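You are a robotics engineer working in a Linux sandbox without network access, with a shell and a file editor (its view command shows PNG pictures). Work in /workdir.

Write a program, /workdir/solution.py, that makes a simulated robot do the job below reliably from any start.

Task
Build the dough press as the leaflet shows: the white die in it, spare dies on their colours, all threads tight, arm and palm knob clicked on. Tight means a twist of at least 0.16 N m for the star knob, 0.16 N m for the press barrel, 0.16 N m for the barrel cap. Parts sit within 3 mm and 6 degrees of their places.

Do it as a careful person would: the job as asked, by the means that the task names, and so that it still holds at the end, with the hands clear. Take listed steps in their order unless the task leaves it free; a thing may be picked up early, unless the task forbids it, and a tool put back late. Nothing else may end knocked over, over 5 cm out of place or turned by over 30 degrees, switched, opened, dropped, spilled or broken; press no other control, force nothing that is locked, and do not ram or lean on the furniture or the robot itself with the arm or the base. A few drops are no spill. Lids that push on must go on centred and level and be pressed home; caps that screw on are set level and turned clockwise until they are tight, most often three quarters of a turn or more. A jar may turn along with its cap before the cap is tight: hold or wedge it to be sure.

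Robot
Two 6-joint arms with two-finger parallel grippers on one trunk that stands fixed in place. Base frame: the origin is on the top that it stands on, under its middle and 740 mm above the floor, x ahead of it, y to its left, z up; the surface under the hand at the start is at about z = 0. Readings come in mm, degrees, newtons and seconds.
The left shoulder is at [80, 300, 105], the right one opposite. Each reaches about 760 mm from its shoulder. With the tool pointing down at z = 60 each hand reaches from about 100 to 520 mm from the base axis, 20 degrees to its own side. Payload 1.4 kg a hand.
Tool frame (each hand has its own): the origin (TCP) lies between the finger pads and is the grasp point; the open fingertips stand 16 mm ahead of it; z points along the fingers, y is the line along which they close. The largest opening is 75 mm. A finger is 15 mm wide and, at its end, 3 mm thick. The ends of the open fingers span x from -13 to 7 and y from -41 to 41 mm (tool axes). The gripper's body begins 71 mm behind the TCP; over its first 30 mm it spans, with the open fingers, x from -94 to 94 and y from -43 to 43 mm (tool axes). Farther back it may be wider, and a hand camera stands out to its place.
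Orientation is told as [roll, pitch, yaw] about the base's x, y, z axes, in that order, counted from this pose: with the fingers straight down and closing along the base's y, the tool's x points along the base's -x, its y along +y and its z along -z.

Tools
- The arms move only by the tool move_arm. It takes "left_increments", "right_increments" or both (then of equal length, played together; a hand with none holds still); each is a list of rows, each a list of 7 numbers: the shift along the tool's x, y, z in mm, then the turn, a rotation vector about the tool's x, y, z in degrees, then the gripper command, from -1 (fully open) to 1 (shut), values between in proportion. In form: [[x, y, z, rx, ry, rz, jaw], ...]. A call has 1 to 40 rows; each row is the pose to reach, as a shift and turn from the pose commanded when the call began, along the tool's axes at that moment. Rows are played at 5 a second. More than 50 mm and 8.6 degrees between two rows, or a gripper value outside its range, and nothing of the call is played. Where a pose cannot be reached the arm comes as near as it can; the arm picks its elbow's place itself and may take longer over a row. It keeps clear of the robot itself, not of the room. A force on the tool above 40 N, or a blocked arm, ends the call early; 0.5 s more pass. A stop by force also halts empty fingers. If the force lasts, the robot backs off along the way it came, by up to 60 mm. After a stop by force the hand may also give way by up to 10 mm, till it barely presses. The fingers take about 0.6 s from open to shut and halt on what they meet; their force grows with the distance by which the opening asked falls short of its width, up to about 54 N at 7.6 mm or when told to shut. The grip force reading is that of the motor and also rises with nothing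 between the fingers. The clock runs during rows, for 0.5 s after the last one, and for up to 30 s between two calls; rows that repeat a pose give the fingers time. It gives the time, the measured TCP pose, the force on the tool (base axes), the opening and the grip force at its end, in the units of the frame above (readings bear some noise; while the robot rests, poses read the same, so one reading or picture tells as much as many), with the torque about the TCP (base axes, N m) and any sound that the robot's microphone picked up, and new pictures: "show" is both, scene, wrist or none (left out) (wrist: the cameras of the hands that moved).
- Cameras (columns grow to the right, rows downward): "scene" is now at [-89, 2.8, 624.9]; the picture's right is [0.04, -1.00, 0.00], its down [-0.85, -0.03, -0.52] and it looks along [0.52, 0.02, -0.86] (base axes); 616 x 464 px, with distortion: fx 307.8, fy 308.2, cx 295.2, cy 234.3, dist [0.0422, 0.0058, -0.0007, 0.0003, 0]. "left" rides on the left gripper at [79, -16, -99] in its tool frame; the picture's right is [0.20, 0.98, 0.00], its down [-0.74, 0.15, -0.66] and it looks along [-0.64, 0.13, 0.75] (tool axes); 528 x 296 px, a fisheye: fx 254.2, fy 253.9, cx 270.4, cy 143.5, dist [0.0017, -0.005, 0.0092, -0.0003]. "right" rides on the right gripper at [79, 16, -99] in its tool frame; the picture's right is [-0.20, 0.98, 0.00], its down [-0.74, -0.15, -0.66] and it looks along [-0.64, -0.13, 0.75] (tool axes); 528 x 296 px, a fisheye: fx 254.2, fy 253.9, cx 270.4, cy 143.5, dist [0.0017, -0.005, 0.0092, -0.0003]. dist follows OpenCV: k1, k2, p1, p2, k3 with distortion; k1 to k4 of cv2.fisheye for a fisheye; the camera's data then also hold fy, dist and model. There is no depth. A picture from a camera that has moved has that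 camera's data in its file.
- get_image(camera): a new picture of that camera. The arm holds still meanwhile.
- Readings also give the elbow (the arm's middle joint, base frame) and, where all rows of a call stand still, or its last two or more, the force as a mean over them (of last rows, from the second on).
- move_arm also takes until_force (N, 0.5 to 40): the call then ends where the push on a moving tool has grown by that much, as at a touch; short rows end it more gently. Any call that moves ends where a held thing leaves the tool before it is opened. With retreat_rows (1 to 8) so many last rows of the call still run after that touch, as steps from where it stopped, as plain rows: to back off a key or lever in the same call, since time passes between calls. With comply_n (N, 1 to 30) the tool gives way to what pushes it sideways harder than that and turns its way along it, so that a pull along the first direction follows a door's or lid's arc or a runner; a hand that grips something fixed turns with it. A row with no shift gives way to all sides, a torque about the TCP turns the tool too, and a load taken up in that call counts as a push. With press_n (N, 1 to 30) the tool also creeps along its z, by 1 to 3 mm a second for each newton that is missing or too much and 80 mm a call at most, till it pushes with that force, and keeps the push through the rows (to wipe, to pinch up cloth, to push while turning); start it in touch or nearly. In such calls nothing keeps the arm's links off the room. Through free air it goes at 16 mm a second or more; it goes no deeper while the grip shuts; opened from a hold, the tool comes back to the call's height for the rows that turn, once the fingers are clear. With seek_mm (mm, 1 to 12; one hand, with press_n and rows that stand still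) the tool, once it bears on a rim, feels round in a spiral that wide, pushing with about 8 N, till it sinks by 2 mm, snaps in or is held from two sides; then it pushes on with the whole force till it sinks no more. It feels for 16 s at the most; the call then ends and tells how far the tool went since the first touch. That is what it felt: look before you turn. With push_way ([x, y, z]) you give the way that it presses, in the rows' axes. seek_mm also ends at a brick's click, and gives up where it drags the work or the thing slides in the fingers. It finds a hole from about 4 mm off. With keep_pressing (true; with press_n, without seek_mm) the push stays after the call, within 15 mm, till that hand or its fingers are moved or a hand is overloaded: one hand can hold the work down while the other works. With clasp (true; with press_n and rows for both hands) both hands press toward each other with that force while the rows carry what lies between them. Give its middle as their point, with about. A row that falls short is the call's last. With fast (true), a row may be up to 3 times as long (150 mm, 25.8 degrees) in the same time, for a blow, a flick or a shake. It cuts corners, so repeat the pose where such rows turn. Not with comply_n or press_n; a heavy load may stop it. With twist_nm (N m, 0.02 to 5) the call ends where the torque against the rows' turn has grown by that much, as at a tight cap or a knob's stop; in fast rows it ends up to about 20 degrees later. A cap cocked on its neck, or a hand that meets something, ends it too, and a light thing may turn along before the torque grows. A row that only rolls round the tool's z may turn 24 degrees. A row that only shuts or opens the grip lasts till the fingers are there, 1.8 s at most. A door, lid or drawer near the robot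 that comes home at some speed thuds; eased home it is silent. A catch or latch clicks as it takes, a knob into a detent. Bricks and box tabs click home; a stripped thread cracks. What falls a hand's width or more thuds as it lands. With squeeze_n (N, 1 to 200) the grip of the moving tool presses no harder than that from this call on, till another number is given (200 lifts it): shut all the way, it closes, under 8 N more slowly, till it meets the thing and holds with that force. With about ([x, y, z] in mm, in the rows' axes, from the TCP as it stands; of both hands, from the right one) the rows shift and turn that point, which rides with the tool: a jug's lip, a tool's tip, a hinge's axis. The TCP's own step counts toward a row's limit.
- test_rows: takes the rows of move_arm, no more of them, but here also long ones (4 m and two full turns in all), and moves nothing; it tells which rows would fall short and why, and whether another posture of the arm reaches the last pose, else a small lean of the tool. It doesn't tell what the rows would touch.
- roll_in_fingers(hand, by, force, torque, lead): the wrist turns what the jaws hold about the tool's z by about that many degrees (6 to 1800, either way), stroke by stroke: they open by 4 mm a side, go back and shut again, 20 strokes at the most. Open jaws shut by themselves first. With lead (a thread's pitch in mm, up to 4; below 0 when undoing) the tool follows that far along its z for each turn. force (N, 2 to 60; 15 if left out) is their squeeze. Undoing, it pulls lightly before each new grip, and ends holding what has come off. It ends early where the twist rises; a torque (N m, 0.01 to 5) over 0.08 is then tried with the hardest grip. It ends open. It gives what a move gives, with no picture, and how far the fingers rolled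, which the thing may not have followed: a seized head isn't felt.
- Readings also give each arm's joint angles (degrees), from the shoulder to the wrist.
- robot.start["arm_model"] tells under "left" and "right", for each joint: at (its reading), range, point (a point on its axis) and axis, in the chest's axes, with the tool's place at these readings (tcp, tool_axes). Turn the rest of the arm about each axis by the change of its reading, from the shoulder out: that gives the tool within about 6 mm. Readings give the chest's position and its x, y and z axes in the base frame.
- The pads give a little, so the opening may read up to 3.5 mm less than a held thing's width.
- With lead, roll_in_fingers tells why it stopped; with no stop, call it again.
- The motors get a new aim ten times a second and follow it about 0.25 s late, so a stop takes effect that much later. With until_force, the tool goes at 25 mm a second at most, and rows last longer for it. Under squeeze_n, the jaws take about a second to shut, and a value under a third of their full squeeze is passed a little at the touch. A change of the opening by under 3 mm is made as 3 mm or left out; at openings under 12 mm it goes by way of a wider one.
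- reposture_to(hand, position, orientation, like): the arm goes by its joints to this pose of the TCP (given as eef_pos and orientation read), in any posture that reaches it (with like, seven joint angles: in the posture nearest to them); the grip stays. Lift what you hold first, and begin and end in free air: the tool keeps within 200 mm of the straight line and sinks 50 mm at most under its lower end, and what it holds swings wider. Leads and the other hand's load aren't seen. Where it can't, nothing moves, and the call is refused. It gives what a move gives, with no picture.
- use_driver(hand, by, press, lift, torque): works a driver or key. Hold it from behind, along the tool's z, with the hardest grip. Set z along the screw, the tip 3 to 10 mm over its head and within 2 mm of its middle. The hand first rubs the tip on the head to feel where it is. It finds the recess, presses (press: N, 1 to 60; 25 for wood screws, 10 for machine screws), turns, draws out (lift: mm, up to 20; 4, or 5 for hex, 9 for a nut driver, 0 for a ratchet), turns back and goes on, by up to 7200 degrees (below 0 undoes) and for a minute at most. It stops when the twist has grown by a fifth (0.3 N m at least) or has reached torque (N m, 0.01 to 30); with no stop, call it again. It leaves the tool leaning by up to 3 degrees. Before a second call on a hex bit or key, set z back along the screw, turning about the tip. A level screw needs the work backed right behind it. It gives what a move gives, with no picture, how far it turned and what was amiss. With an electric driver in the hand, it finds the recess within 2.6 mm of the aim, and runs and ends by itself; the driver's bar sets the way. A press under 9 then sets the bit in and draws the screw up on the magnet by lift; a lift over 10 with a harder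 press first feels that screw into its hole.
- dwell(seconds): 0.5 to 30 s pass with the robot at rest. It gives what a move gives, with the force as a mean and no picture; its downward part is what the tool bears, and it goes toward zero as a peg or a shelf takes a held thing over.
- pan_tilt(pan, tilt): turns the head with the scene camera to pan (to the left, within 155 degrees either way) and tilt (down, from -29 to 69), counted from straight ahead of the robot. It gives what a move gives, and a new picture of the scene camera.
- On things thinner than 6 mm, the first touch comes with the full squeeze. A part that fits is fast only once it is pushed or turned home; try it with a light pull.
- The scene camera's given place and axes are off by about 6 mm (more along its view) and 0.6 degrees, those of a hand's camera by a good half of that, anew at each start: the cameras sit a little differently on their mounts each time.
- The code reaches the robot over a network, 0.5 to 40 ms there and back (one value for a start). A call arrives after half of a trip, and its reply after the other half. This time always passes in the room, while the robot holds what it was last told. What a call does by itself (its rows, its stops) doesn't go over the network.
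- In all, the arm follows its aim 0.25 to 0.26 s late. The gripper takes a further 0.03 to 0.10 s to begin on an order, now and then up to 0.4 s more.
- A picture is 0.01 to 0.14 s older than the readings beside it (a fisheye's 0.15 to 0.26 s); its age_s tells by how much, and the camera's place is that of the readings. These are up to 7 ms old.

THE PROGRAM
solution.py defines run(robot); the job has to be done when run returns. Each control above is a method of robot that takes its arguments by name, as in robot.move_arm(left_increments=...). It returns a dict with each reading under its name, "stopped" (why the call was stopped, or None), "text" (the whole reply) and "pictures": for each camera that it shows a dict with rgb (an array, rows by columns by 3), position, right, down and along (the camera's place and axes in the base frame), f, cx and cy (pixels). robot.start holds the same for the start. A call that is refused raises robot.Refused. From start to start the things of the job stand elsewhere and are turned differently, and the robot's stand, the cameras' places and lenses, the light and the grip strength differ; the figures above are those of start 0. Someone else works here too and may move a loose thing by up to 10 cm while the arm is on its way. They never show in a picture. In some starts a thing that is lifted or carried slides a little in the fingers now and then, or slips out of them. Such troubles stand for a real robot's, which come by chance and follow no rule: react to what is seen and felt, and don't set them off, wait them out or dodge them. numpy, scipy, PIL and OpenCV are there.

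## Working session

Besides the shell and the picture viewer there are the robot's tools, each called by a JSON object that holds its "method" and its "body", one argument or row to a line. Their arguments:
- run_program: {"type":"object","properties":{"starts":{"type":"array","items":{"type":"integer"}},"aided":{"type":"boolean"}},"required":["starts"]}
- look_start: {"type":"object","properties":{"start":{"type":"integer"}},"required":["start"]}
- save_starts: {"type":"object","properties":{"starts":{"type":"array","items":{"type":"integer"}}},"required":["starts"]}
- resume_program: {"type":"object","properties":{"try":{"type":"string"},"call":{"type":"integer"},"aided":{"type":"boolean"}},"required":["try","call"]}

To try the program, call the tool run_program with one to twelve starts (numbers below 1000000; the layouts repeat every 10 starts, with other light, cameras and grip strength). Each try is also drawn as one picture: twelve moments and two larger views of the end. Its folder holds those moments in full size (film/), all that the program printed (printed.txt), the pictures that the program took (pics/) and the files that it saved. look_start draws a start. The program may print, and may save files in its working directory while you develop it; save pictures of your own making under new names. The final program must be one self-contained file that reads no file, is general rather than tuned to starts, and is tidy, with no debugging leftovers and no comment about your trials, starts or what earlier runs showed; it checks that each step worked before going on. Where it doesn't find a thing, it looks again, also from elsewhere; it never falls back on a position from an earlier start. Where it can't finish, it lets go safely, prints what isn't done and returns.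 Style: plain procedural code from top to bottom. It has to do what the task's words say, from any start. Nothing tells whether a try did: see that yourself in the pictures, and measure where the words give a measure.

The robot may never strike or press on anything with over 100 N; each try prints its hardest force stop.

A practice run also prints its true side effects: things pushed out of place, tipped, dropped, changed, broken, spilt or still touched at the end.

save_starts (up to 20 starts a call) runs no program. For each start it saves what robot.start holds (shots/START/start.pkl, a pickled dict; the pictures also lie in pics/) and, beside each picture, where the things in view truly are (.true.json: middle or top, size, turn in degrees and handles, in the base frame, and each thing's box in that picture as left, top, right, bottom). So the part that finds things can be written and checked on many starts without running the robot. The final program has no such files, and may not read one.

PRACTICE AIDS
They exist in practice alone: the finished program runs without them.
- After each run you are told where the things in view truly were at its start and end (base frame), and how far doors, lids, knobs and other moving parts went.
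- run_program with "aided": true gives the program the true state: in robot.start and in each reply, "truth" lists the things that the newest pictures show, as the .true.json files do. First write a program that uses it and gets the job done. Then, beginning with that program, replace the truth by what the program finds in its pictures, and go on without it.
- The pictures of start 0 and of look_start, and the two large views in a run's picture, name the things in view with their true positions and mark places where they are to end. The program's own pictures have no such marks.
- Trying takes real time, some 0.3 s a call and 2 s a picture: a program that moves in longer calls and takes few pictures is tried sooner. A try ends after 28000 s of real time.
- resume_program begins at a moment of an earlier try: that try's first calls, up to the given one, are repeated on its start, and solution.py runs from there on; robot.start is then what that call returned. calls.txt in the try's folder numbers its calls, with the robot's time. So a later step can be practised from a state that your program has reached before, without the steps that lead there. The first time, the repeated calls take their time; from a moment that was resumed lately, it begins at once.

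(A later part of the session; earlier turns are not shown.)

```bash
cd /workdir; cat src/40_belief.py src/45_look.py src/47_find.py
```

```text
# ---------------------------------------------------------------- what is known
# One Kalman filter holds the arms' errors and the poses of cameras and things. Each pose is given in the frame of
# what the thing is on (None: the table), and has six rows of the covariance.

BENDS = np.array([0, 0, 0, 0, 0, 0, 0, 0.8, 0.8, 3, 4, 0, -0.22, -0.04, -0.03, -0.04, -0.14, -0.12])
BEND_DOUBT = np.array([2, 1.5, 1.5, 2, 2, 2.5, 0, 1, 1, 2, 2, 0, 0.05, 0.03, 0.03, 0.04, 0.04, 0.04])
WOBBLE = spread(0.5, 0.18)
MOUNT = spread((2.5, 2.5, 4.5), 0.35)
NUDGED = spread((3, 3, 0.2), (0.2, 0.2, 3))
SLID = spread(4, 5)


def new_rows(cov):
    """Adds rows to the filter and returns their slice."""
    n = len(JOB['cov'])
    JOB['cov'] = np.pad(JOB['cov'], (0, len(cov)))
    JOB['cov'][n:, n:] = cov
    return slice(n, n + len(cov))


def believe(name, pose, cov, on=None):
    """Sets where a thing is, and forgets what was known of it."""
    rows = JOB['things'][name]['rows'] if name in JOB['things'] else new_rows(cov)
    JOB['cov'][rows] = JOB['cov'][:, rows] = 0
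    JOB['cov'][rows, rows] = cov
    JOB['things'][name] = {'pose': pose, 'on': on, 'rows': rows}


def doubt(name, cov):
    rows = JOB['things'][name]['rows']
    JOB['cov'][rows, rows] += cov


def read_pose(hand):
    reading = JOB['reading']
    roll, pitch, yaw = reading[hand + '_orientation']
    return shift(*reading[hand + '_eef_pos']) @ turn('z', yaw) @ turn('y', pitch) @ turn('x', roll) @ DOWN


def given_pose(picture):
    T = shift(*picture['position'])
    left, _, right = np.linalg.svd(np.array([picture['right'], picture['down'], picture['along']]).T)
    T[:3, :3] = left @ right
    return T


def bend_terms(hand, q, strain):
    """What a joint's true angle differs from its motor's by: an offset, sag under the hand's weight, and play."""
    return np.c_[np.eye(6), np.diag(joint_twists(hand, q)[1]), np.diag(np.tanh(np.broadcast_to(strain, 6) / 0.4))]


def posture(hand):
    """The true joint angles."""
    arm = JOB[hand]
    return arm['motors'] + bend_terms(hand, arm['motors'], arm['command'] - arm['motors']) @ arm['bends'] - 0.08 * arm['push']


def locate(name):
    """A thing's pose, and the twist by which each row of the filter moves it."""
    if name is None:
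        return np.eye(4), np.zeros((6, len(JOB['cov'])))
    thing = JOB['things'][name]
    T, slopes = locate(thing['on'])
    if name in SIDE:
        arm, q = JOB[name], posture(name)
        slopes[:, arm['rows']] = adjoint(T) @ joint_twists(name, q)[0] @ bend_terms(name, q, arm['command'] - arm['motors'])
        T = T @ forward(name, q)
    T = T @ thing['pose']
    slopes[:, thing['rows']] += adjoint(T)
    return T, slopes


def where(name):
    if name is None:
        return np.eye(4)
    thing = JOB['things'][name]
    return where(thing['on']) @ (forward(name, posture(name)) @ thing['pose'] if name in SIDE else thing['pose'])


def relative(name, to):
    """A thing's pose in another's frame, the slopes of that pose, and its uncertainty."""
    (T, slopes), (base, base_slopes) = locate(name), locate(to)
    slopes = adjoint(inv(T)) @ (slopes - base_slopes)
    return inv(base) @ T, slopes, slopes @ JOB['cov'] @ slopes.T


def learn(name, to, measured, information, pull=np.zeros(6)):
    """Takes in a measurement of a thing's pose in another's frame."""
    change = np.zeros(len(JOB['cov']))
    for _ in range(2):
        T, slopes, cov = relative(name, to)
        gain = JOB['cov'] @ slopes.T @ inv(np.eye(6) + information @ cov)
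        step = gain @ (information @ (untwist(inv(T) @ measured) + slopes @ change) + pull) - change
        change += step
        for thing in JOB['things'].values():
            thing['pose'] = thing['pose'] @ twist(step[thing['rows']])
        for hand in SIDE:
            JOB[hand]['bends'] = JOB[hand]['bends'] + step[JOB[hand]['rows']]
    cov = JOB['cov'] - gain @ information @ slopes @ JOB['cov']
    JOB['cov'] = (cov + cov.T) / 2


def learn_fit(name, camera, found, coarseness=1.0):
    """Takes in a fit, allowing for what the shapes and pictures are off by."""
    T, middle = found['pose'], form_of(name)['middle']
    far = norm(apply(T, middle[None])) / 150
    carry = adjoint(shift(*middle))
    floor = carry @ spread(0.15 * far * coarseness, 0.15 * coarseness) @ carry.T
    sight = np.r_[unit(middle - inv(T)[:3, 3]), 0, 0, 0]
    soften = inv(np.eye(6) + found['information'] @ (floor + np.outer(sight, sight) * (0.6 * far * coarseness) ** 2))
    learn(name, camera, T, soften @ found['information'], soften @ found['pull'])


def fade_wobble(hand):
    """The part of the tool's error that no term explains holds only near the posture in which it was seen."""
    arm, tool = JOB[hand], JOB['things'][hand]
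    keep = 0.97 * np.exp(-norm(arm['motors'] - arm['seen at']) / 30)
    arm['seen at'] = arm['motors']
    tool['pose'] = twist(keep * untwist(tool['pose']))
    JOB['cov'][tool['rows']] *= keep
    JOB['cov'][:, tool['rows']] *= keep
    doubt(hand, (1 - keep ** 2) * WOBBLE)


def forget_bends(hand, share):
    rows = JOB[hand]['rows']
    JOB['cov'][rows, rows] += np.diag(share * BEND_DOUBT) ** 2


def form_of(name):
    return hand_shape(JOB['reading'][name + '_opening']) if name in SIDE else SHAPES[name]


def known_things():
    return [name for name in SHAPES if not lost(name)]


def covers(eye, but):
    """The shapes that may hide a thing from a camera at this pose."""
    return [(form_of(name), inv(eye) @ where(name), 1.5 if name in SIDE else -0.3)
            for name in known_things() + list(SIDE) if name not in (*but, *FLAT)] + [(TRUNK, inv(eye), 0)]


def start_belief():
    JOB.update({'cov': np.zeros((0, 0)), 'things': {}, 'wood': {}, 'last': {}, 'not at': {}, 'tries': 0, 'done': [],
                'walls': np.array([620.0, 600.0]), 'napkin': np.array([[-5000.0, 0.0]])})
    for name in SHAPES:
        believe(name, NOWHERE, spread(0, 0))
    for hand in SIDE:
        motors = inverse(hand, read_pose(hand))
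        JOB[hand] = {'motors': motors, 'command': motors, 'seen at': motors, 'bends': BENDS, 'sag': np.zeros(6),
                     'rows': new_rows(np.diag(BEND_DOUBT ** 2)), 'opening': 75.0, 'adrift': True, 'push': np.zeros(6)}
        foot = adjoint(shift(60, 300 * SIDE[hand]))
        believe(hand + ' foot', np.eye(4), foot @ spread((1, 1, 2), (0.6, 0.6, 0)) @ foot.T)
        believe(hand, np.eye(4), WOBBLE, hand + ' foot')
        believe(hand + ' camera', inv(read_pose(hand)) @ given_pose(JOB['reading']['pictures'][hand]), MOUNT, hand)
    believe('head', np.eye(4), spread(0, 0))
    believe('scene camera', np.eye(4), spread((5, 5, 9), 0.6), 'head')


# ---------------------------------------------------------------- looking

def arm_shade(hand, count):
    """The first so many balls that cover an arm, in the base frame."""
    centres, radii = arm_balls(hand, posture(hand), 0)
    return apply(where(hand + ' foot'), centres[:count]), radii[:count]


def take_in(camera, picture):
    if camera in SIDE:
        fade_wobble(camera)
    else:
        JOB['things']['head']['pose'] = given_pose(picture)
    centres, radii = map(np.concatenate, zip(*(arm_shade(hand, LINKS if hand == camera else BULK) for hand in SIDE)))
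    return {**prepare(picture), 'camera': camera + ' camera', 'arms': (apply(inv(where(camera + ' camera')), centres), radii)}


def look(camera):
    return take_in(camera, act('get_image', camera=camera)['pictures'][camera])


def match(name, picture, leeway):
    """Fits a thing's shape to a picture near where it is believed to be."""
    T, _, cov = relative(name, picture['camera'])
    return fit(picture, form_of(name), T, 2 * cov + leeway + spread(0.7, 0.5), covers(where(picture['camera']), [name]))


def spot(name, picture, leeways=(0,), least=0.5):
    """Corrects the belief by a picture, allowing in turn for these movements of the thing.

    Tells whether the thing is seen there; None if it is out of sight.
    """
    for leeway in leeways:
        found = match(name, picture, leeway)
        if not found or found['amount'] < 15:
            return None
        if found['match'] > least and found['strain'] < 20:
            doubt(name, leeway)
            learn_fit(name, picture['camera'], found)
            return True
    return False


def watch(hand, point, subjects, beside=None, near=190):
    """Brings a hand's camera to where it sees a point between its fingers; best from the side of a camera beside it.

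    Tells whether it found such a place.
    """
    turns, slants, rolls, ranges = (a.ravel() for a in np.meshgrid(
        np.arange(0, 360, 12), (25, 40, 55, 70, 84), (-80, -40, 0, 40, 80), near * np.array([1, 1.25, 1.6])))
    mount = JOB['things'][hand + ' camera']['pose']
    poses = (shift(*point) @ turn('z', turns) @ turn('y', -slants) @ DOWN @ turn('z', rolls) @ shift(z=-ranges)
             @ turn('x', 7 * SIDE[hand]) @ turn('y', 28) @ shift(*-mount[:3, 3]))
    q = joints_for(hand, poses)
    able = slack(hand, q) > 3
    q, eyes, ranges = q[able], poses[able] @ mount, ranges[able]
    sights, gaps = unit(point - eyes[:, :3, 3]), room(hand, q, 75)
    costs = ranges / 50 + (q[:, 5] / 90) ** 2 + (np.maximum(45 - gaps, 0) / 8) ** 2
    marks = point + ring(24, 0)[::6, :3]
    costs += 12 * shaded(eyes[:, None, :3, 3], marks, *arm_shade(other_hand(hand), None)).mean(1)
    if beside:
        costs += 5 * (sights @ unit(point - where(beside)[:3, 3])) ** 2 + 2 * sights[:, 2] ** 2
    best = [i for i in np.argsort(costs) if gaps[i] > 22][:25]
    if not best:
        return False
    hidden = [1 - unhidden(apply(inv(eye), marks), covers(eye, [*subjects, *SIDE])).mean() for eye in eyes[best]]
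    JOB[hand]['opening'] = 75.0
    travel(hand, q[best[np.argmin(costs[best] + 12 * np.array(hidden))]], 3)
    return True


# ---------------------------------------------------------------- finding things
# A tint is log(red / green), log(blue / green) and log(brightness), less those of the table's wood.

def dots(r, z, x=0.0, y=0.0, count=8):
    a = np.arange(count) * 2 * np.pi / count
    return np.c_[x + r * np.cos(a), y + r * np.sin(a), np.full(count, z)]


TINTS = {'red': ((0.68, 0.18, -0.38), (0.14, 0.13, 0.4)), 'yellow': ((0.07, -0.83, -0.35), (0.1, 0.26, 0.5)),
         'green': ((-0.76, -0.19, -0.45), (0.15, 0.12, 0.4)), 'blue': ((-0.58, 0.78, -0.38), (0.14, 0.13, 0.4)),
         'white': ((-0.17, 0.28, 0.28), (0.06, 0.08, 0.3)), 'orange': ((0.44, -0.44, -0.35), (0.11, 0.18, 0.4)),
         'steel': ((-0.18, 0.29, -0.25), (0.07, 0.09, 0.4)), 'black': ((-0.16, 0.29, -0.85), (0.08, 0.12, 0.3)),
         'brass': ((0.15, -0.95, -0.55), (0.15, 0.3, 0.7)), 'neck': ((0.02, -0.25, -0.4), (0.1, 0.3, 0.45)),
         'wood': ((0.03, 0.0, -0.15), (0.07, 0.09, 0.4)), 'pale wood': ((-0.03, 0.03, 0.15), (0.05, 0.07, 0.35)),
         'dark wood': ((0.085, 0.02, -0.36), (0.035, 0.07, 0.22)), 'napkin': ((-0.36, 0.06, -0.4), (0.11, 0.11, 0.5))}
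PATCHES = {**{name: {name[:-4]: np.r_[dots(18, 12), dots(8, 12, count=4)]} for name in [*POCKETS, 'white die']},
           'stand': {'white': np.array([(x, y, 16) for x in (-122, -80, -20, 70, 122) for y in (-5, 62)]),
                     **{name[:-4]: dots(8, 12, x, POCKET_ROW, 3) for name, x in POCKETS.items()}},
           'leaflet': {'white': np.array([(134 * f - 96, y, 265 * f) for f in (0.03, 0.3, 0.6, 0.9) for y in (-203, -60, 100, 203)])},
           **dict.fromkeys(['left board', 'right board'], {'dark wood': outline(corners(112, 112), 8, gap=40)[:, :3]}),
           'cleaning pin': {'orange': line((0, 0, 26), (0, 0, 60), gap=5)[:, :3]}, 'drip cup': {'steel': np.r_[dots(16, 33), dots(6, 33, count=3)]},
           'press arm': {'white': np.array([(x, y, 11) for x in (-11, 20, 34, 48) for y in (-5, 5)]), 'neck': dots(24, 19, 90)},
           'star knob': {'black': dots(11, 19)}, 'barrel': {'brass': np.r_[dots(22, 6, count=6), dots(20, 43, count=5), dots(20, 78, count=6)]},
           'plunger': {'white': dots(16, 10)}, 'barrel cap': {'brass': np.r_[dots(25, 14), dots(14, 16, count=4)]},
           'palm knob': {'pale wood': np.r_[dots(13, 30), dots(4, 33, count=3)]}}
FIXTURES = ('stand', 'leaflet', 'left board', 'right board')
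ON_THE_LEFT = ('left board', *POCKETS, 'white die', 'cleaning pin', 'drip cup')
TABLE = np.array([[-70.0, -540.0], [660.0, 730.0]])
NOWHERE = shift(-5000)


def lost(name):
    return where(name)[0, 3] < -2000


def support(x, y):
    """The height of the surface at a place, and how far the nearest board's edge is."""
    out = [abs(apply(inv(where(name)), np.stack([x, y, 0 * x], -1))[..., :2]).max(-1) - 125 for name in FIXTURES[2:]]
    return 8.0 * (np.min(out, 0) < 0), abs(np.array(out)).min(0)


def ground(picture):
    """For every third pixel, the point of the table behind it, and whether no arm or known thing is in the way."""
    eye = where(picture['camera'])
    if 'rays' not in picture:
        pixels = np.stack(np.meshgrid(*(np.arange(1.0, n, 3) for n in picture['level'].shape[::-1])), -1)
        lens = np.array([[picture['f'], 0, picture['cx']], [0, picture['fy'], picture['cy']], [0, 0, 1]])
        model = cv2.fisheye if picture['model'] == 'fisheye' else cv2
        rays = model.undistortPoints(pixels.reshape(-1, 1, 2), lens, np.array(picture['dist'], float))[:, 0]
        picture['rays'] = np.c_[rays, np.ones(len(rays))], in_frame(picture, pixels)
    rays, usable = picture['rays']
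    points = rays * ((eye[2, 3] - 9) / np.maximum(-rays @ eye[2, :3], 1e-3))[:, None]
    placed = apply(eye, points)
    free = usable.ravel() & (abs(placed[:, :2] - TABLE.mean(0)) < (TABLE[1] - TABLE[0]) / 2 + 300).all(1)
    free[free] = ~shaded(np.zeros(3), points[free], *picture['arms'])
    free[free] = unhidden(points[free], covers(eye, []))
    return placed.reshape(*usable.shape, 3), free.reshape(usable.shape)


def tints_of(picture):
    """Each pixel's tint, and whether it may show a thing that is not yet known."""
    points, free = ground(picture)
    logs = np.log(picture['smooth'] + 6) @ np.array([[1, -1, 0], [0, -1, 1], [1 / 3] * 3], np.float32).T
    bare = free & (abs(points[..., :2] - (300, 50)) < (260, 500)).all(-1)
    if bare.sum() > 1500:
        on_board = support(*points[bare][:, :2].T)[0][:, None] > 0
        JOB['wood'][picture['camera']] = np.median(logs[1::3, 1::3][bare] - on_board * TINTS['dark wood'][0], 0)
    free = cv2.resize(free.astype(np.float32), None, fx=3, fy=3)
    return logs - JOB['wood'].get(picture['camera'], (0.26, -0.43, 4.67)), np.pad(free, (0, 2))[:logs.shape[0], :logs.shape[1]]


def likeness(tints, colour):
    """How like a colour each pixel is, and how unlike the table."""
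    own, table = (1 / (1 + (((tints - TINTS[c][0]) / TINTS[c][1]) ** 2).sum(-1) ** 2 / 16) for c in (colour, 'wood'))
    return own if 'wood' in colour else own * own / (own + table)


def colour_merit(name, picture, maps, free, poses):
    """How well the thing's colours are seen where these poses put them, and how little of the first is seen around."""
    def share(values, points):
        at = np.round(project(picture, points)).astype(int)
        u, v = np.clip(at[..., 0], 0, free.shape[1] - 1), np.clip(at[..., 1], 0, free.shape[0] - 1)
        weights = free[v, u] * (points[..., 2] > 0)
        return (values[v, u] * weights).sum(-1) / np.maximum(weights.sum(-1), 0.6 * weights.shape[-1])

    T, form, patches = inv(where(picture['camera'])) @ poses, SHAPES[name], PATCHES[name]
    inner = np.mean([share(maps[colour], apply(T, points)) for colour, points in patches.items()], 0)
    if name in FIXTURES:
        halo = apply(T, (form['edges'][::len(form['edges']) // 20, :3] - form['middle']) * 1.12 + form['middle'])
    else:
        halo = apply(T, next(iter(patches.values())).mean(0)[None]) + dots(min(form['size'], 50) + 8, 0, count=12)
    return inner, share(maps[next(iter(patches))], halo) * (name != 'stand')


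def resting_poses(name):
    """The ways in which a thing may lie, its middle over the origin."""
    form, poses = SHAPES[name], []
    for tilt in (0, 93) if name == 'barrel' else (0,):
        T = turn('y', tilt) @ shift(*-form['middle'])
        T = shift(z=-apply(T, form['edges'][:, :3])[:, 2].min()) @ T if tilt else shift(*-form['middle'][:2])
        headings = (np.arange(-135, -44, 7.5) if name == 'stand' else np.arange(-16, 17, 8) if name in FIXTURES
                    else np.arange(0, 360, 15) if tilt or name == 'press arm' else [0])
        poses += list(turn('z', np.array(headings)) @ T)
    return np.array(poses)


def resting_doubt(name, pose):
    """How far from a guessed pose a thing may lie; at a board's edge it may lean."""
    middle, size = SHAPES[name]['middle'], SHAPES[name]['size']
    centre = apply(pose, middle[None])[0]
    if name in FIXTURES:
        cov = spread((9, 9, 0.3), (0.15, 0.15, 3))
    else:
        leaning = support(*centre[:2])[1] < size
        heading = 18 if name == 'star knob' else 7
        cov = spread((4, 4, 3), (9, 9, heading)) if leaning else spread((4, 4, 0.7), (1.5, 1.5, heading))
    carry = adjoint(inv(pose) @ shift(*centre))
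    return carry @ cov @ carry.T


def clearance(points, but=None):
    """How far points are from the robot's feet and the known things that stand on the table or the boards."""
    gaps = distance(TRUNK['solids'], points)
    for name in known_things():
        if name not in (but, *FLAT):
            gaps = np.minimum(gaps, distance(SHAPES[name]['solids'], apply(inv(where(name)), points)))
    return gaps


def middle_of(name):
    return apply(where(name), SHAPES[name]['middle'][None])[0]


def expected(name):
    """Where a lost thing is looked for first: where it last was, or else on its side of the stand."""
    if name in JOB['last'] or name == 'stand':
        return JOB['last'].get(name, TABLE.mean(0))
    return middle_of('stand')[:2] + ((280, 0) if name == 'leaflet' else (20, 290 if name in ON_THE_LEFT else -290))


def lose(name):
    if not lost(name):
        JOB['last'][name] = middle_of(name)[:2]
    believe(name, NOWHERE, spread(0, 0))


def sightings(name, picture, tints, free):
    """Fits of a lost thing at the places where its colours are, each with its merit."""
    form, eye, rests = SHAPES[name], where(picture['camera']), resting_poses(name)
    maps = {colour: likeness(tints, colour) for colour in PATCHES[name]}
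    if name == 'palm knob':
        grey = picture['channels'][..., 0] + 6
        around = cv2.medianBlur(np.minimum(grey, 255).astype(np.uint8), 31 if picture['camera'] == 'scene camera' else 81)
        maps['pale wood'] *= np.clip((grey / around - 1.02) / 0.1, 0, 1)
    low, high = expected(name) + [[-170], [170]] if name in FIXTURES else TABLE
    gap = 10 if name in FIXTURES else 5
    x, y = (a.ravel() for a in np.mgrid[low[0]:high[0]:gap, low[1]:high[1]:gap])
    places = shift(x, y, support(x, y)[0] * (name not in FIXTURES))
    if name not in FIXTURES:
        glow = cv2.dilate(cv2.blur(next(iter(maps.values())) * free, (3, 3)), np.ones((21, 21)))
        at = project(picture, apply(inv(eye), places[:, :3, 3] + form['middle'] * (0, 0, 0.7)))
        at = np.clip(at, 0, np.array(free.shape[::-1]) - 1).astype(int)
        places = places[(glow[at[:, 1], at[:, 0]] > 0.25) & (clearance(places[:, :3, 3] + (0, 0, 4)) > 8)]
    if not len(places):
        return []
    merits = np.array([np.subtract(*colour_merit(name, picture, maps, free, places @ rest)) for rest in rests])
    least, found = max(0.12, 0.4 * merits.max()), []
    for _ in range(3 if name in FIXTURES else 6):
        k, i = np.unravel_index(merits.argmax(), merits.shape)
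        if merits[k, i] < least:
            break
        merits[:, norm((places - places[i])[:, :2, 3], axis=1) < max(25, 0.45 * form['size'])] = 0
        for heading in (0, 180) if name == 'barrel' and k else (0,):
            guess = places[i] @ turn('z', heading) @ rests[k]
            believe(name, guess, resting_doubt(name, guess))
            seen = match(name, picture, 0)
            if seen:
                inner, outer = colour_merit(name, picture, maps, free, eye @ seen['pose'])
                whole = unhidden(apply(seen['pose'], edge_points(form, seen['pose'])), [(form, seen['pose'], -0.15)]) @ form['edges'][:, 7]
                place = places[i, :3, 3] + (0, 0, 4)
                merit = (seen['match'] * np.sqrt(max(inner - 0.7 * outer, 0)) * (seen['amount'] / whole) ** 0.3
                         / (1 + (norm(place[:2] - expected(name)) / 520) ** 4)
                         * 0.7 ** sum(norm(place[:2] - other) < 20 for other in JOB['not at'].get(name, [])))
                found.append({**seen, 'name': name, 'guess': guess, 'place': place, 'merit': merit})
    believe(name, NOWHERE, spread(0, 0))
    return found


def scan(picture, names):
    """Looks for those of the things that are lost all over a picture; the best sightings take their places first."""
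    names = [name for name in names if lost(name)]
    if not names:
        return
    tints, free = tints_of(picture)
    for seen in sorted((seen for name in names for seen in sightings(name, picture, tints, free)), key=lambda seen: -seen['merit']):
        name = seen['name']
        points = apply(where(picture['camera']) @ seen['pose'], SHAPES[name]['edges'][::4, :3])
        if seen['merit'] > 0.44 and lost(name) and (name in FIXTURES or min(clearance(points).min() + 7, clearance(seen['place'][None])[0] - 12) > 0):
            believe(name, seen['guess'], 2 * resting_doubt(name, seen['guess']))
            learn_fit(name, picture['camera'], seen)
    if lost('holder') and not lost('cleaning pin'):
        believe('holder', shift(*middle_of('cleaning pin')[:2]), spread(0, 0))


def chart(picture):
    """Notes where the table ends at the walls, and what the checked napkin covers."""
    tints, unknown = tints_of(picture)
    points, free = ground(picture)
    wood = np.maximum(likeness(tints, 'wood'), likeness(tints, 'dark wood'))[1::3, 1::3]
    for k, middle in enumerate((-280, 340)):
        strip = free & (abs(points[..., 1 - k] - middle) < 110) & (points[..., k] > 420)
        order = np.argsort(points[strip][:, k])
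        if len(order) > 40:
            JOB['walls'][k] = points[strip][order[np.cumsum(wood[strip][order] - 0.5).argmax()], k]
    x, y = np.mgrid[TABLE[0, 0]:JOB['walls'][0]:5, TABLE[0, 1]:JOB['walls'][1]:5]
    at = project(picture, apply(inv(where(picture['camera'])), np.stack([x, y, 0 * x + 15], -1)))
    cloth = cv2.remap(cv2.blur(likeness(tints, 'napkin') * unknown, (3, 3)), at.astype(np.float32), None, cv2.INTER_LINEAR) > 0.5
    cloth = cv2.morphologyEx(cloth.astype(np.uint8), cv2.MORPH_OPEN, np.ones((3, 3)))
    cloth = cv2.morphologyEx(cloth, cv2.MORPH_CLOSE, cv2.getStructuringElement(cv2.MORPH_ELLIPSE, (11, 11)))
    labels = cv2.connectedComponents(cloth)[1]
    areas = np.bincount(labels.ravel(), cloth.ravel())
    if areas.max() > 100:
        JOB['napkin'] = np.stack([x, y], -1)[labels == areas.argmax()]


def napkin_gap(points):
    return cKDTree(JOB['napkin']).query(points[..., :2])[0]
```

```bash
cd /workdir; cat src/50_room.py src/55_motion.py src/60_plan.py
```

```text
# ---------------------------------------------------------------- room for the arms

LINK_BALLS = {1: [(0, 0, z, 42) for z in (0, 55, 110, 165, 215, 264)],
              2: [(-60, 0, z, 40) for z in (30, 85, 140, 195, 245)], 3: [(0, 0, 37, 40), (0, 0, 74, 42)]}
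HAND_BALLS = [(-44, 0, -135, 36), (-44, 0, -105, 36), (-72, 0, -86, 22), (0, 25, -84, 19), (0, -25, -84, 19)]
HAND_BALLS += [(x, y, -86, 21) for x in (-58, -25) for y in (-70, -38, 38, 70)]
CAMERA_BALLS = [(79, -16, -101, 21), (45, -12, -116, 13), (15, -6, -130, 13)]
FINGER_BALLS = [(4.7, 1.4, 13.1, 2), (-4.3, 1.4, 13.1, 2), (4, 2.2, 3, 3), (-11, 2, 3, 3), (3, 3.2, -10, 4.5),
                (-20, 2.5, -10, 4.5), (1, 7, -28, 8), (-30, 6, -28, 8), (-1, 14, -52, 14), (-26, 13, -52, 14), (-48, 10, -56, 13)]
POLE = [drum(50, 0, 50), drum(36, 0, 105, -12), hull([(x - z * 0.267, y, z) for x, y in corners(24, 24) for z in (0, 700)])]
PLATES = {hand: [prism(corners(36, 100, 60, 300 * s), 0, 6)] for hand, s in SIDE.items()}
BASES = {hand: [drum(42, 0, 105, 60, 300 * s)] for hand, s in SIDE.items()}
TRUNK = {'solids': sum([*BASES.values(), *PLATES.values()], POLE), 'middle': np.zeros(3), 'size': 1000}
LINKS = sum(map(len, LINK_BALLS.values()))
BULK = LINKS + len(HAND_BALLS) + len(CAMERA_BALLS)
FAR = 60.0


def other_hand(hand):
    return 'left' if hand == 'right' else 'right'


def arm_balls(hand, q, opening, load=None):
    """Balls that cover an arm: their centres and radii. Those of the links come first, those of fingers and load last."""
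    frames = link_frames(hand, q)
    fingers = np.array(FINGER_BALLS) + (0, opening / 2, 0, 0)
    tool = [HAND_BALLS, np.array(CAMERA_BALLS) * (1, SIDE[hand], 1, 1), fingers, fingers * (1, -1, 1, 1)]
    if load:
        points = edge_points(SHAPES[load[0]], shift(300, 0, 300))
        points = apply(load[1], points[::max(1, len(points) // 40)])
        tool.append(np.c_[points, np.zeros(len(points))])
    groups = {k: np.array(balls, float) for k, balls in {**LINK_BALLS, 6: np.vstack(tool)}.items()}
    return (np.concatenate([apply(frames[k], balls[:, :3]) for k, balls in groups.items()], -2),
            np.concatenate([balls[:, 3] for balls in groups.values()]))


def load_of(hand):
    return next(((name, JOB['things'][name]['pose']) for name in known_things() if JOB['things'][name]['on'] == hand), None)


def room(hand, q, opening, load=None, skip=(), finger_worth=1.0):
    """The least gap between an arm at these true joint angles and all else; gaps at fingers and load may count for more."""
    centres, radii = arm_balls(hand, q, opening, load)
    other = other_hand(hand)
    placed = apply(where(hand + ' foot'), centres)
    gaps = np.minimum(placed[..., 2], distance(POLE + PLATES[hand] + PLATES[other] + BASES[other], centres))
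    gaps[..., 2:] = np.minimum(gaps[..., 2:], (JOB['walls'] - placed[..., 2:, :2]).min(-1))
    own = norm(centres[..., LINKS:, None, :] - centres[..., None, :4, :], axis=-1).min(-1) - radii[0]
    gaps[..., LINKS:] = np.minimum(gaps[..., LINKS:], np.minimum(own, distance(BASES[hand], centres[..., LINKS:, :])))
    for name in known_things():
        if name not in skip and JOB['things'][name]['on'] != hand:
            form, T = SHAPES[name], where(name)
            near = norm(placed - apply(T, form['middle'][None]), axis=-1) < form['size'] + radii + FAR
            gaps[near] = np.minimum(gaps[near], distance(form['solids'], apply(inv(T), placed[near])))
    for centre, radius in zip(*arm_balls(other, posture(other), JOB[other]['opening'])):
        if radius > 7 and abs(centre[1] - np.clip(centre[1], centres[..., 1].min(), centres[..., 1].max())) < 150:
            gaps = np.minimum(gaps, norm(centres - centre, axis=-1) - radius - 10)
    gaps = gaps - radii
    gaps[..., BULK:] *= finger_worth
    return np.minimum(gaps[..., 1:].min(-1), FAR)


def joints_for(hand, T):
    """The true joint angles that put the tool at a pose."""
    return inverse(hand, inv(where(hand + ' foot')) @ T @ inv(JOB['things'][hand]['pose']))


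def slack(hand, q):
    """How far, in degrees, the motors are from their limits and the wrist from the first axis."""
    motors = q - (posture(hand) - JOB[hand]['motors'])
    pitches = np.radians(np.cumsum(motors[..., 1:4], -1))
    out = SHOULDER + (np.sin(pitches) * (UPPER_ARM, FOREARM, WRIST)).sum(-1) - FOREARM_RISE * np.cos(pitches[..., 1])
    return np.minimum(np.minimum(motors - LOWEST, HIGHEST - motors).min(-1), (out - 105) / 3)


def find_way(hand, goal):
    """A smooth way in joint space that keeps clear of things, bent at random till it does."""
    start, load = posture(hand), load_of(hand)
    opening = JOB['reading'][hand + '_opening'] if load else JOB[hand]['opening']
    along = np.linspace(0, 1, int(np.clip(abs(goal - start).max() / 2.5, 8, 36)))[:, None]
    straight = start + along * (goal - start)
    bows = np.sin(np.pi * along * (1, 2, 3)) / (1, 2, 3)
    ends = room(hand, straight[[0, -1]], opening, load)
    strayed = np.minimum(along, 1 - along)[:, 0] * len(along) * 4
    wanted = np.minimum(32, np.where(along[:, 0] < 0.5, ends[0], ends[1]) + strayed)
    least = min(0, *slack(hand, straight[[0, -1]]))
    random = np.random.default_rng(len(along) + int(JOB['reading']['time']))
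    best = np.zeros((3, 6))
    for k, scatter in enumerate((0, 6, 12, 20, 10, 5, 3, 25, 15, 8, 4)):
        tries = best + scatter * random.normal(size=(70 if k else 1, 3, 6)) * random.uniform(0.2, 1, (70 if k else 1, 1, 1))
        tries[0] = best
        ways = straight + bows @ tries
        gaps = room(hand, ways, opening, load)
        lack = np.maximum(wanted - gaps, 0) + 8 * np.maximum(least - slack(hand, ways), 0)
        costs = (lack ** 2).mean(1) + 0.2 * lack.max(1) ** 2 + 0.25 * norm(np.diff(ways, axis=1), axis=2).sum(1)
        i = costs.argmin()
        best = tries[i]
        fair = (gaps[i] >= np.minimum(wanted - 3, 10)).all() and slack(hand, ways[i]).min() > least - 2
        if lack[i].max() < 4 and k in (0, 4, 5) or fair and k >= 6:
            return ways[i]
    raise RuntimeError('found no clear way for the %s arm' % hand)


# ---------------------------------------------------------------- moving the arms
# The joints are springs with friction: a command leads its joint by the friction's share, and by that of a wanted force.

LAG = np.array([0.4, 0.8, 0.95, 0.72, 0.72, 0.62])
STIFFNESS = np.radians([80, 80, 80, 10, 10, 10])
WEIGHTS = {'barrel': 2.3, 'barrel cap': 1.3, 'plunger': 0.8, 'press arm': 1.2, 'drip cup': 0.8}


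def act(control, **arguments):
    """Calls a control of the robot and takes in its readings."""
    reply = getattr(JOB['robot'], control)(**arguments)
    if 'left_eef_pos' in reply:
        JOB['reading'] = reply
        for hand in SIDE:
            JOB[hand]['motors'] = inverse(hand, read_pose(hand))
    return reply


def anchor(hand):
    """Commands the pose that the tool has, so that the commanded pose is known again."""
    arm, reading = JOB[hand], JOB['reading']
    arm['command'], arm['adrift'] = arm['motors'], False
    act('reposture_to', hand=hand, position=reading[hand + '_eef_pos'], orientation=reading[hand + '_orientation'])


def play(hand, commands, **options):
    """Plays joint commands as rows; raises if they were cut short or the hand lost its load."""
    arm = JOB[hand]
    for k in range(0, len(commands), 40):
        poses = forward(hand, [arm['command'], *commands[k:k + 40]])
        steps = untwist(inv(poses[:-1]) @ poses[1:])
        fast = bool(norm(steps[:, :3], axis=1).max() > 48 or norm(steps[:, 3:], axis=1).max() > 8)
        rows = np.c_[untwist(inv(poses[0]) @ poses[1:]), np.full(len(steps), 1 - arm['opening'] / 37.5)]
        reply = act('move_arm', **{hand + '_increments': rows.tolist()}, fast=fast, **options)
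        arm['command'] = commands[k:k + 40][-1]
        halted = reply['stopped'] or 'out of reach' in reply['text'] and 'a pose was out of reach'
        if halted:
            arm['command'], arm['push'], arm['adrift'] = arm['motors'], np.zeros(6), True
        load = load_of(hand)
        if load and reply[hand + '_opening'] < arm['held width'] - 5:
            believe(load[0], where(load[0]), spread(30, 30))
            raise RuntimeError('the %s slipped out of the fingers' % load[0])
        if halted and 'torque grew' in halted:
            break
        if halted:
            raise RuntimeError('the %s arm stopped: %s' % (hand, halted))
    return reply


def lead_for(hand, q, force):
    """The lead by which the joints bear the load's weight and push the load, or else the fingertips, with a force."""
    load = load_of(hand)
    at = apply(forward(hand, q) @ load[1], SHAPES[load[0]]['middle'][None])[0] if load else forward(hand, q)[:3, 3]
    force = np.add(force, (0, 0, WEIGHTS.get(load[0], 0.2) if load else 0))
    return joint_twists(hand, q)[0].T @ np.r_[force, np.radians(np.cross(at, force))] * 0.0573 / STIFFNESS


def steer(hand, way, rest=2, force=(0, 0, 0), **options):
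    """Follows true joint angles, one for each row, with a lead against friction and for a force."""
    arm = JOB[hand]
    if arm['adrift']:
        anchor(hand)
    bend, before = posture(hand) - arm['motors'], arm['motors']
    lead = arm['sag'] + np.clip(arm['command'] - before - arm['push'] - arm['sag'], -2 * LAG, 2 * LAG)
    here, heading, commands = before, np.zeros(6), []
    for q in np.array(way) - bend:
        moving = abs(q - here) > 0.05
        heading = np.where(moving, np.sign(q - here), heading)
        lead = np.where(moving & (heading * (lead - arm['sag']) < 0.6 * LAG), arm['sag'] + 0.9 * heading * LAG, lead)
        here = np.where(moving, q, here)
        commands.append(here + lead)
    push = lead_for(hand, way[-1], force)
    commands = commands + np.linspace(arm['push'], push, len(commands) + 1)[1:]
    arm['push'] = push
    reply = play(hand, [*commands] + [commands[-1]] * rest, **options)
    if rest > 1 and not np.any(force):
        surprise = np.clip(arm['command'] - arm['motors'] - push - heading * LAG - arm['sag'], -0.7, 0.7)
        arm['sag'] = np.clip(arm['sag'] + 0.45 * surprise * (heading * (arm['motors'] - before) > 0.5), -1.2, 1.2)
    return reply


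def paced(hand, way, mm):
    """Cuts a way into rows of at most so many mm, easing in and out."""
    poses = forward(hand, way)
    steps = untwist(inv(poses[:-1]) @ poses[1:])
    lengths = np.max([norm(steps[:, :3], axis=1), 3 * norm(steps[:, 3:], axis=1), 4 * abs(np.diff(way, axis=0)[:, :5]).max(1)], 0)
    marks = np.r_[0, np.cumsum(lengths + 1e-6)]
    count = int(marks[-1] / mm + 0.6) + 1 + (marks[-1] > mm)
    ramp = np.arange(1, count + 1)
    pace = np.minimum(1, np.minimum(ramp / 2, ramp[::-1] / 2.5))
    return np.stack([np.interp(np.cumsum(pace) / pace.sum() * marks[-1], marks, joint) for joint in np.transpose(way)], 1)


def travel(hand, goal, rest=2):
    steer(hand, paced(hand, find_way(hand, goal), 46 if load_of(hand) else 56), rest)


def glide(hand, T, mm=12, **options):
    """Moves the tool to a pose in a straight line."""
    start = where(hand)
    way = joints_for(hand, start @ twist(np.linspace(0, 1, 12)[:, None] * untwist(inv(start) @ T)))
    if slack(hand, way[-1]) < -3:
        raise RuntimeError('a pose is beyond the %s arm' % hand)
    return steer(hand, paced(hand, way, mm), **options)


def settle(hand, T, tolerance, tries=3):
    """Corrects the tool's place till it is within the tolerance."""
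    for _ in range(tries):
        if norm((where(hand) - T)[:3, 3] * (1, 1, 0.6)) < tolerance:
            break
        glide(hand, T, rest=1)


def relax(hand):
    """Lets the arm stop pushing."""
    arm = JOB[hand]
    rows = 1 + int(abs(arm['push']).sum() / 7)
    arm['push'] = lead_for(hand, posture(hand), 0)
    play(hand, np.linspace(arm['command'], arm['motors'] + arm['sag'] + arm['push'], rows + 1)[1:])


def set_jaws(hand, opening, squeeze=200):
    if JOB[hand]['adrift']:
        anchor(hand)
    JOB[hand]['opening'] = float(opening)
    return play(hand, [JOB[hand]['command']], squeeze_n=squeeze)[hand + '_opening']


PARKED = np.array([0, -35, 95, 15, 90, 0.0])


def park(hand):
    if abs(posture(hand) - PARKED).max() > 8:
        travel(hand, PARKED, 0)


# ---------------------------------------------------------------- choosing grips
# A grip is the tool's pose in the part's frame. Round parts may be taken from any side and set down in any turn.

def grips(heights, depth, tilts, width, headings=(0,), x=0.0, seating=0.0):
    """Grips whose pads meet the part at these heights, so far ahead of the TCP, with the tool tilted about its closing line."""
    return [{'pose': shift(x, 0, height) @ turn('z', heading) @ turn('y', -tilt) @ DOWN @ shift(z=-depth), 'depth': depth,
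             'width': width, 'cost': (tilt / 25) ** 2, 'seating': seating}
            for height, tilt, heading in itertools.product(heights, tilts, headings)]


BARRED = 1000.0
ARM_RING = 90.0
MILD = (-40, -30, -20, -10, 0, 10, 20, 30, 40)
STEEP = MILD + (-75, -62, -50, 50, 62, 75)
GRIPS = {**dict.fromkeys([*POCKETS, 'white die'], grips([8.5], 11, MILD, 46)),
         'cleaning pin': grips([48], 5, STEEP, 13), 'drip cup': grips([22], 5, STEEP, 52),
         'press arm': grips([7.5], 10, MILD, 31.6, (0, 180))
         + grips([8], 10, MILD[::2], 66, np.add.outer((0, 180), (-50, -25, 0, 25, 50)).ravel(), ARM_RING, BARRED),
         'star knob': grips([12], 8, STEEP, 36), 'barrel': grips([45, 60], 2, STEEP, 53), 'plunger': grips([88], 4, STEEP, 9.8),
         'barrel cap': grips([10], 9, STEEP, 60), 'palm knob': grips([23.5], 8, STEEP, 40)}

# Each part: what it goes on, its place there, the rims on its way (their height above that place, and how far the part
# must sink past them to count as in), and how it is made fast.
STEPS = {**{name: ('stand', shift(x, POCKET_ROW, POCKET_FLOOR), [(4, 1.3)], 'laid') for name, x in POCKETS.items()},
         'cleaning pin': ('stand', shift(*PIN_BLOCK, 17.5), [(20.5, 2.5)], 'laid'),
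         'drip cup': ('stand', shift(*PRESS_AXIS, POCKET_FLOOR), [(4, 1.8)], 'laid'),
         'press arm': ('stand', shift(*POST, 95), [(25, 2.5), (10.3, 2.5)], 'clicked'),
         'star knob': ('stand', shift(*POST, 107), [(13, 2)], 'screwed'),
         'white die': ('press arm', shift(ARM_RING, 0, 14.8), [(4.9, 1.5)], 'laid'),
         'barrel': ('press arm', shift(ARM_RING, 0, 12.4), [(14.4, 2.5), (7.3, 0.8)], 'screwed'),
         'plunger': ('barrel', shift(z=14.4), [(70.6, 2.5)], 'laid'),
         'barrel cap': ('barrel', shift(z=73), [(45, 2.5), (12, 2)], 'screwed'),
         'palm knob': ('plunger', shift(z=101), [(14, 2)], 'clicked')}


def column(name, key):
    return np.array([grip[key] for grip in GRIPS[name]])


def turns_of(name, step):
    """The turns about its axis that make no difference to a part."""
    return np.zeros(1) if name == 'press arm' else np.arange(0, 360.0, step)


def hover(name):
    """The height over its seat at which a part is clear of all rims; the cap's hole lies deep in its skirt."""
    return STEPS[name][2][0][0] + (26 if name == 'barrel cap' else 14)


def wide(name):
    return min(75, column(name, 'width').max() + 20)


def backed_off(name, grip):
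    """The grip drawn back along the fingers till their tips are clear of the part."""
    points = apply(inv(grip), SHAPES[name]['edges'][::5, :3])
    ahead = np.where(abs(points[..., 0] + 10) < 45, points[..., 2], np.inf).min(-1)
    return grip @ shift(z=ahead - 15 - 18)


def whim(shape):
    """Random costs that grow with each failed try, so that the next one is made differently."""
    return np.random.default_rng(JOB['tries']).uniform(0, 3 * JOB['tries'], shape)


def strain_of(hand, poses, opening, *skip):
    """What it costs to pass through tool poses, the first of them at the work; rows are choices."""
    q = joints_for(hand, poses)
    spare = slack(hand, q).min(-1)
    costs = np.full(spare.shape, BARRED)
    able = spare > 0
    if able.any():
        q = q[able]
        gap = room(hand, q, opening, skip=skip, finger_worth=5).min(-1)
        costs[able] = (BARRED * (gap < 0) + (np.maximum(22 - gap, 0) / 7) ** 2 + (np.maximum(10 - spare[able], 0) / 5) ** 2
                       + (q[:, 0, 5] / 90) ** 2 + ((q[:, 0, 4] - 90) / 45) ** 2 + (np.maximum(60 - q[:, 0, 2], 0) / 25) ** 2)
    return costs


def handling_costs(hand, name, pose, grip, rise, sunk=0.0):
    """The cost of taking or leaving a part at these poses with these grips."""
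    at = shift(z=sunk) @ pose @ grip
    away = shift(z=sunk) @ pose @ backed_off(name, grip)
    return strain_of(hand, np.stack([at, (at + away) / 2, away, shift(z=rise) @ at], -3), wide(name), name)


def cloth_risk(name, tool):
    """By how much the napkin is too near to the fingertips or to what lies between them."""
    tips = np.array([(x, y * wide(name) / 2, 15) for x in (-6, 6) for y in (-1, -0.7, 0, 0.7, 1)])
    return np.maximum(16 - napkin_gap(apply(tool, tips)).min(-1), 0)


def taking_costs(hand, name, pose):
    """For each grip and each side of the part."""
    grip = turn('z', turns_of(name, 15)) @ column(name, 'pose')[:, None]
    return handling_costs(hand, name, pose, grip, 30) + column(name, 'cost')[:, None] + cloth_risk(name, pose @ grip) / 2


def seat_of(name):
    parent, seat = STEPS[name][:2]
    return where(parent) @ seat


def seating_costs(hand, name, grip):
    """For each of these grips and each turn of the part on its seat; a thread needs room to be turned clockwise."""
    fastening = STEPS[name][3]
    seats = seat_of(name) @ turn('z', turns_of(name, 10))
    costs = handling_costs(hand, name, seats, grip[:, None], hover(name), 2.5 if fastening == 'laid' else 0.5)
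    if fastening == 'screwed':
        turning = strain_of(hand, (seats @ grip[:, None])[:, :, None], wide(name), name)
        stroke = np.cumprod([np.roll(turning, k, 1) < 12 for k in range(1, 10)], 0).sum(0)
        costs = costs + 0.5 * (9 - stroke) + BARRED * (stroke < 4)
    return costs


def free_places(name):
    """Level places where a part can stand for a while, the roomiest first."""
    x, y = (a.ravel() for a in np.mgrid[130:480:12.0, -260:420:12.0])
    height, edge = support(x, y)
    points = np.c_[x, y, height + 6]
    gaps = np.min([clearance(points, name), distance(TRUNK['solids'], points) - 30, napkin_gap(points) - 20,
                   norm(points - middle_of('holder'), axis=1) - 22], 0)
    reach = norm(SHAPES[name]['edges'][:, :2] - SHAPES[name]['middle'][:2], axis=1).max()
    merit = np.minimum(gaps - reach, 60) - 0.05 * abs(y - where('stand')[1, 3] + 100)
    merit[(gaps < reach + 14) | (edge < reach + 7)] = -BARRED
    places = []
    while len(places) < (24 if name == 'press arm' else 10) and merit.max() > -BARRED:
        i = merit.argmax()
        merit[np.hypot(x - x[i], y - y[i]) < 55] = -BARRED
        for heading in np.arange(0, 360, 45) if name == 'press arm' else [0]:
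            places.append(shift(x[i], y[i], height[i]) @ turn('z', heading) @ shift(-SHAPES[name]['middle'][0]))
    return places


def plan(name):
    """The hand and grip with which to take a part, and the place to set it down if it has to be taken anew (else None)."""
    pose, sides = where(name), turns_of(name, 15)
    taking = {hand: taking_costs(hand, name, pose) + whim((len(GRIPS[name]), 1)) + whim(len(sides)) for hand in SIDE}
    seating = {hand: seating_costs(hand, name, column(name, 'pose')).min(1) + column(name, 'cost') + column(name, 'seating')
               for hand in SIDE}
    choices = [(taking[hand].min(1) + seating[hand], hand, None) for hand in SIDE]
    if min(costs.min() for costs, _, _ in choices) > 10:
        for place in free_places(name):
            there = {hand: taking_costs(hand, name, place).min(1) for hand in SIDE}
            onward = min((there[hand] + seating[hand]).min() for hand in SIDE)
            detour = 8 + 0.005 * norm((place - pose)[:2, 3])
            choices += [(taking[hand].min(1) + there[hand] + onward + detour, hand, place) for hand in SIDE]
    costs, hand, place = min(choices, key=lambda choice: choice[0].min())
    if costs.min() >= BARRED:
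        raise RuntimeError('found no grip for the %s' % name)
    grip = GRIPS[name][costs.argmin()]
    return hand, {**grip, 'pose': turn('z', sides[taking[hand][costs.argmin()].argmin()]) @ grip['pose']}, place
```

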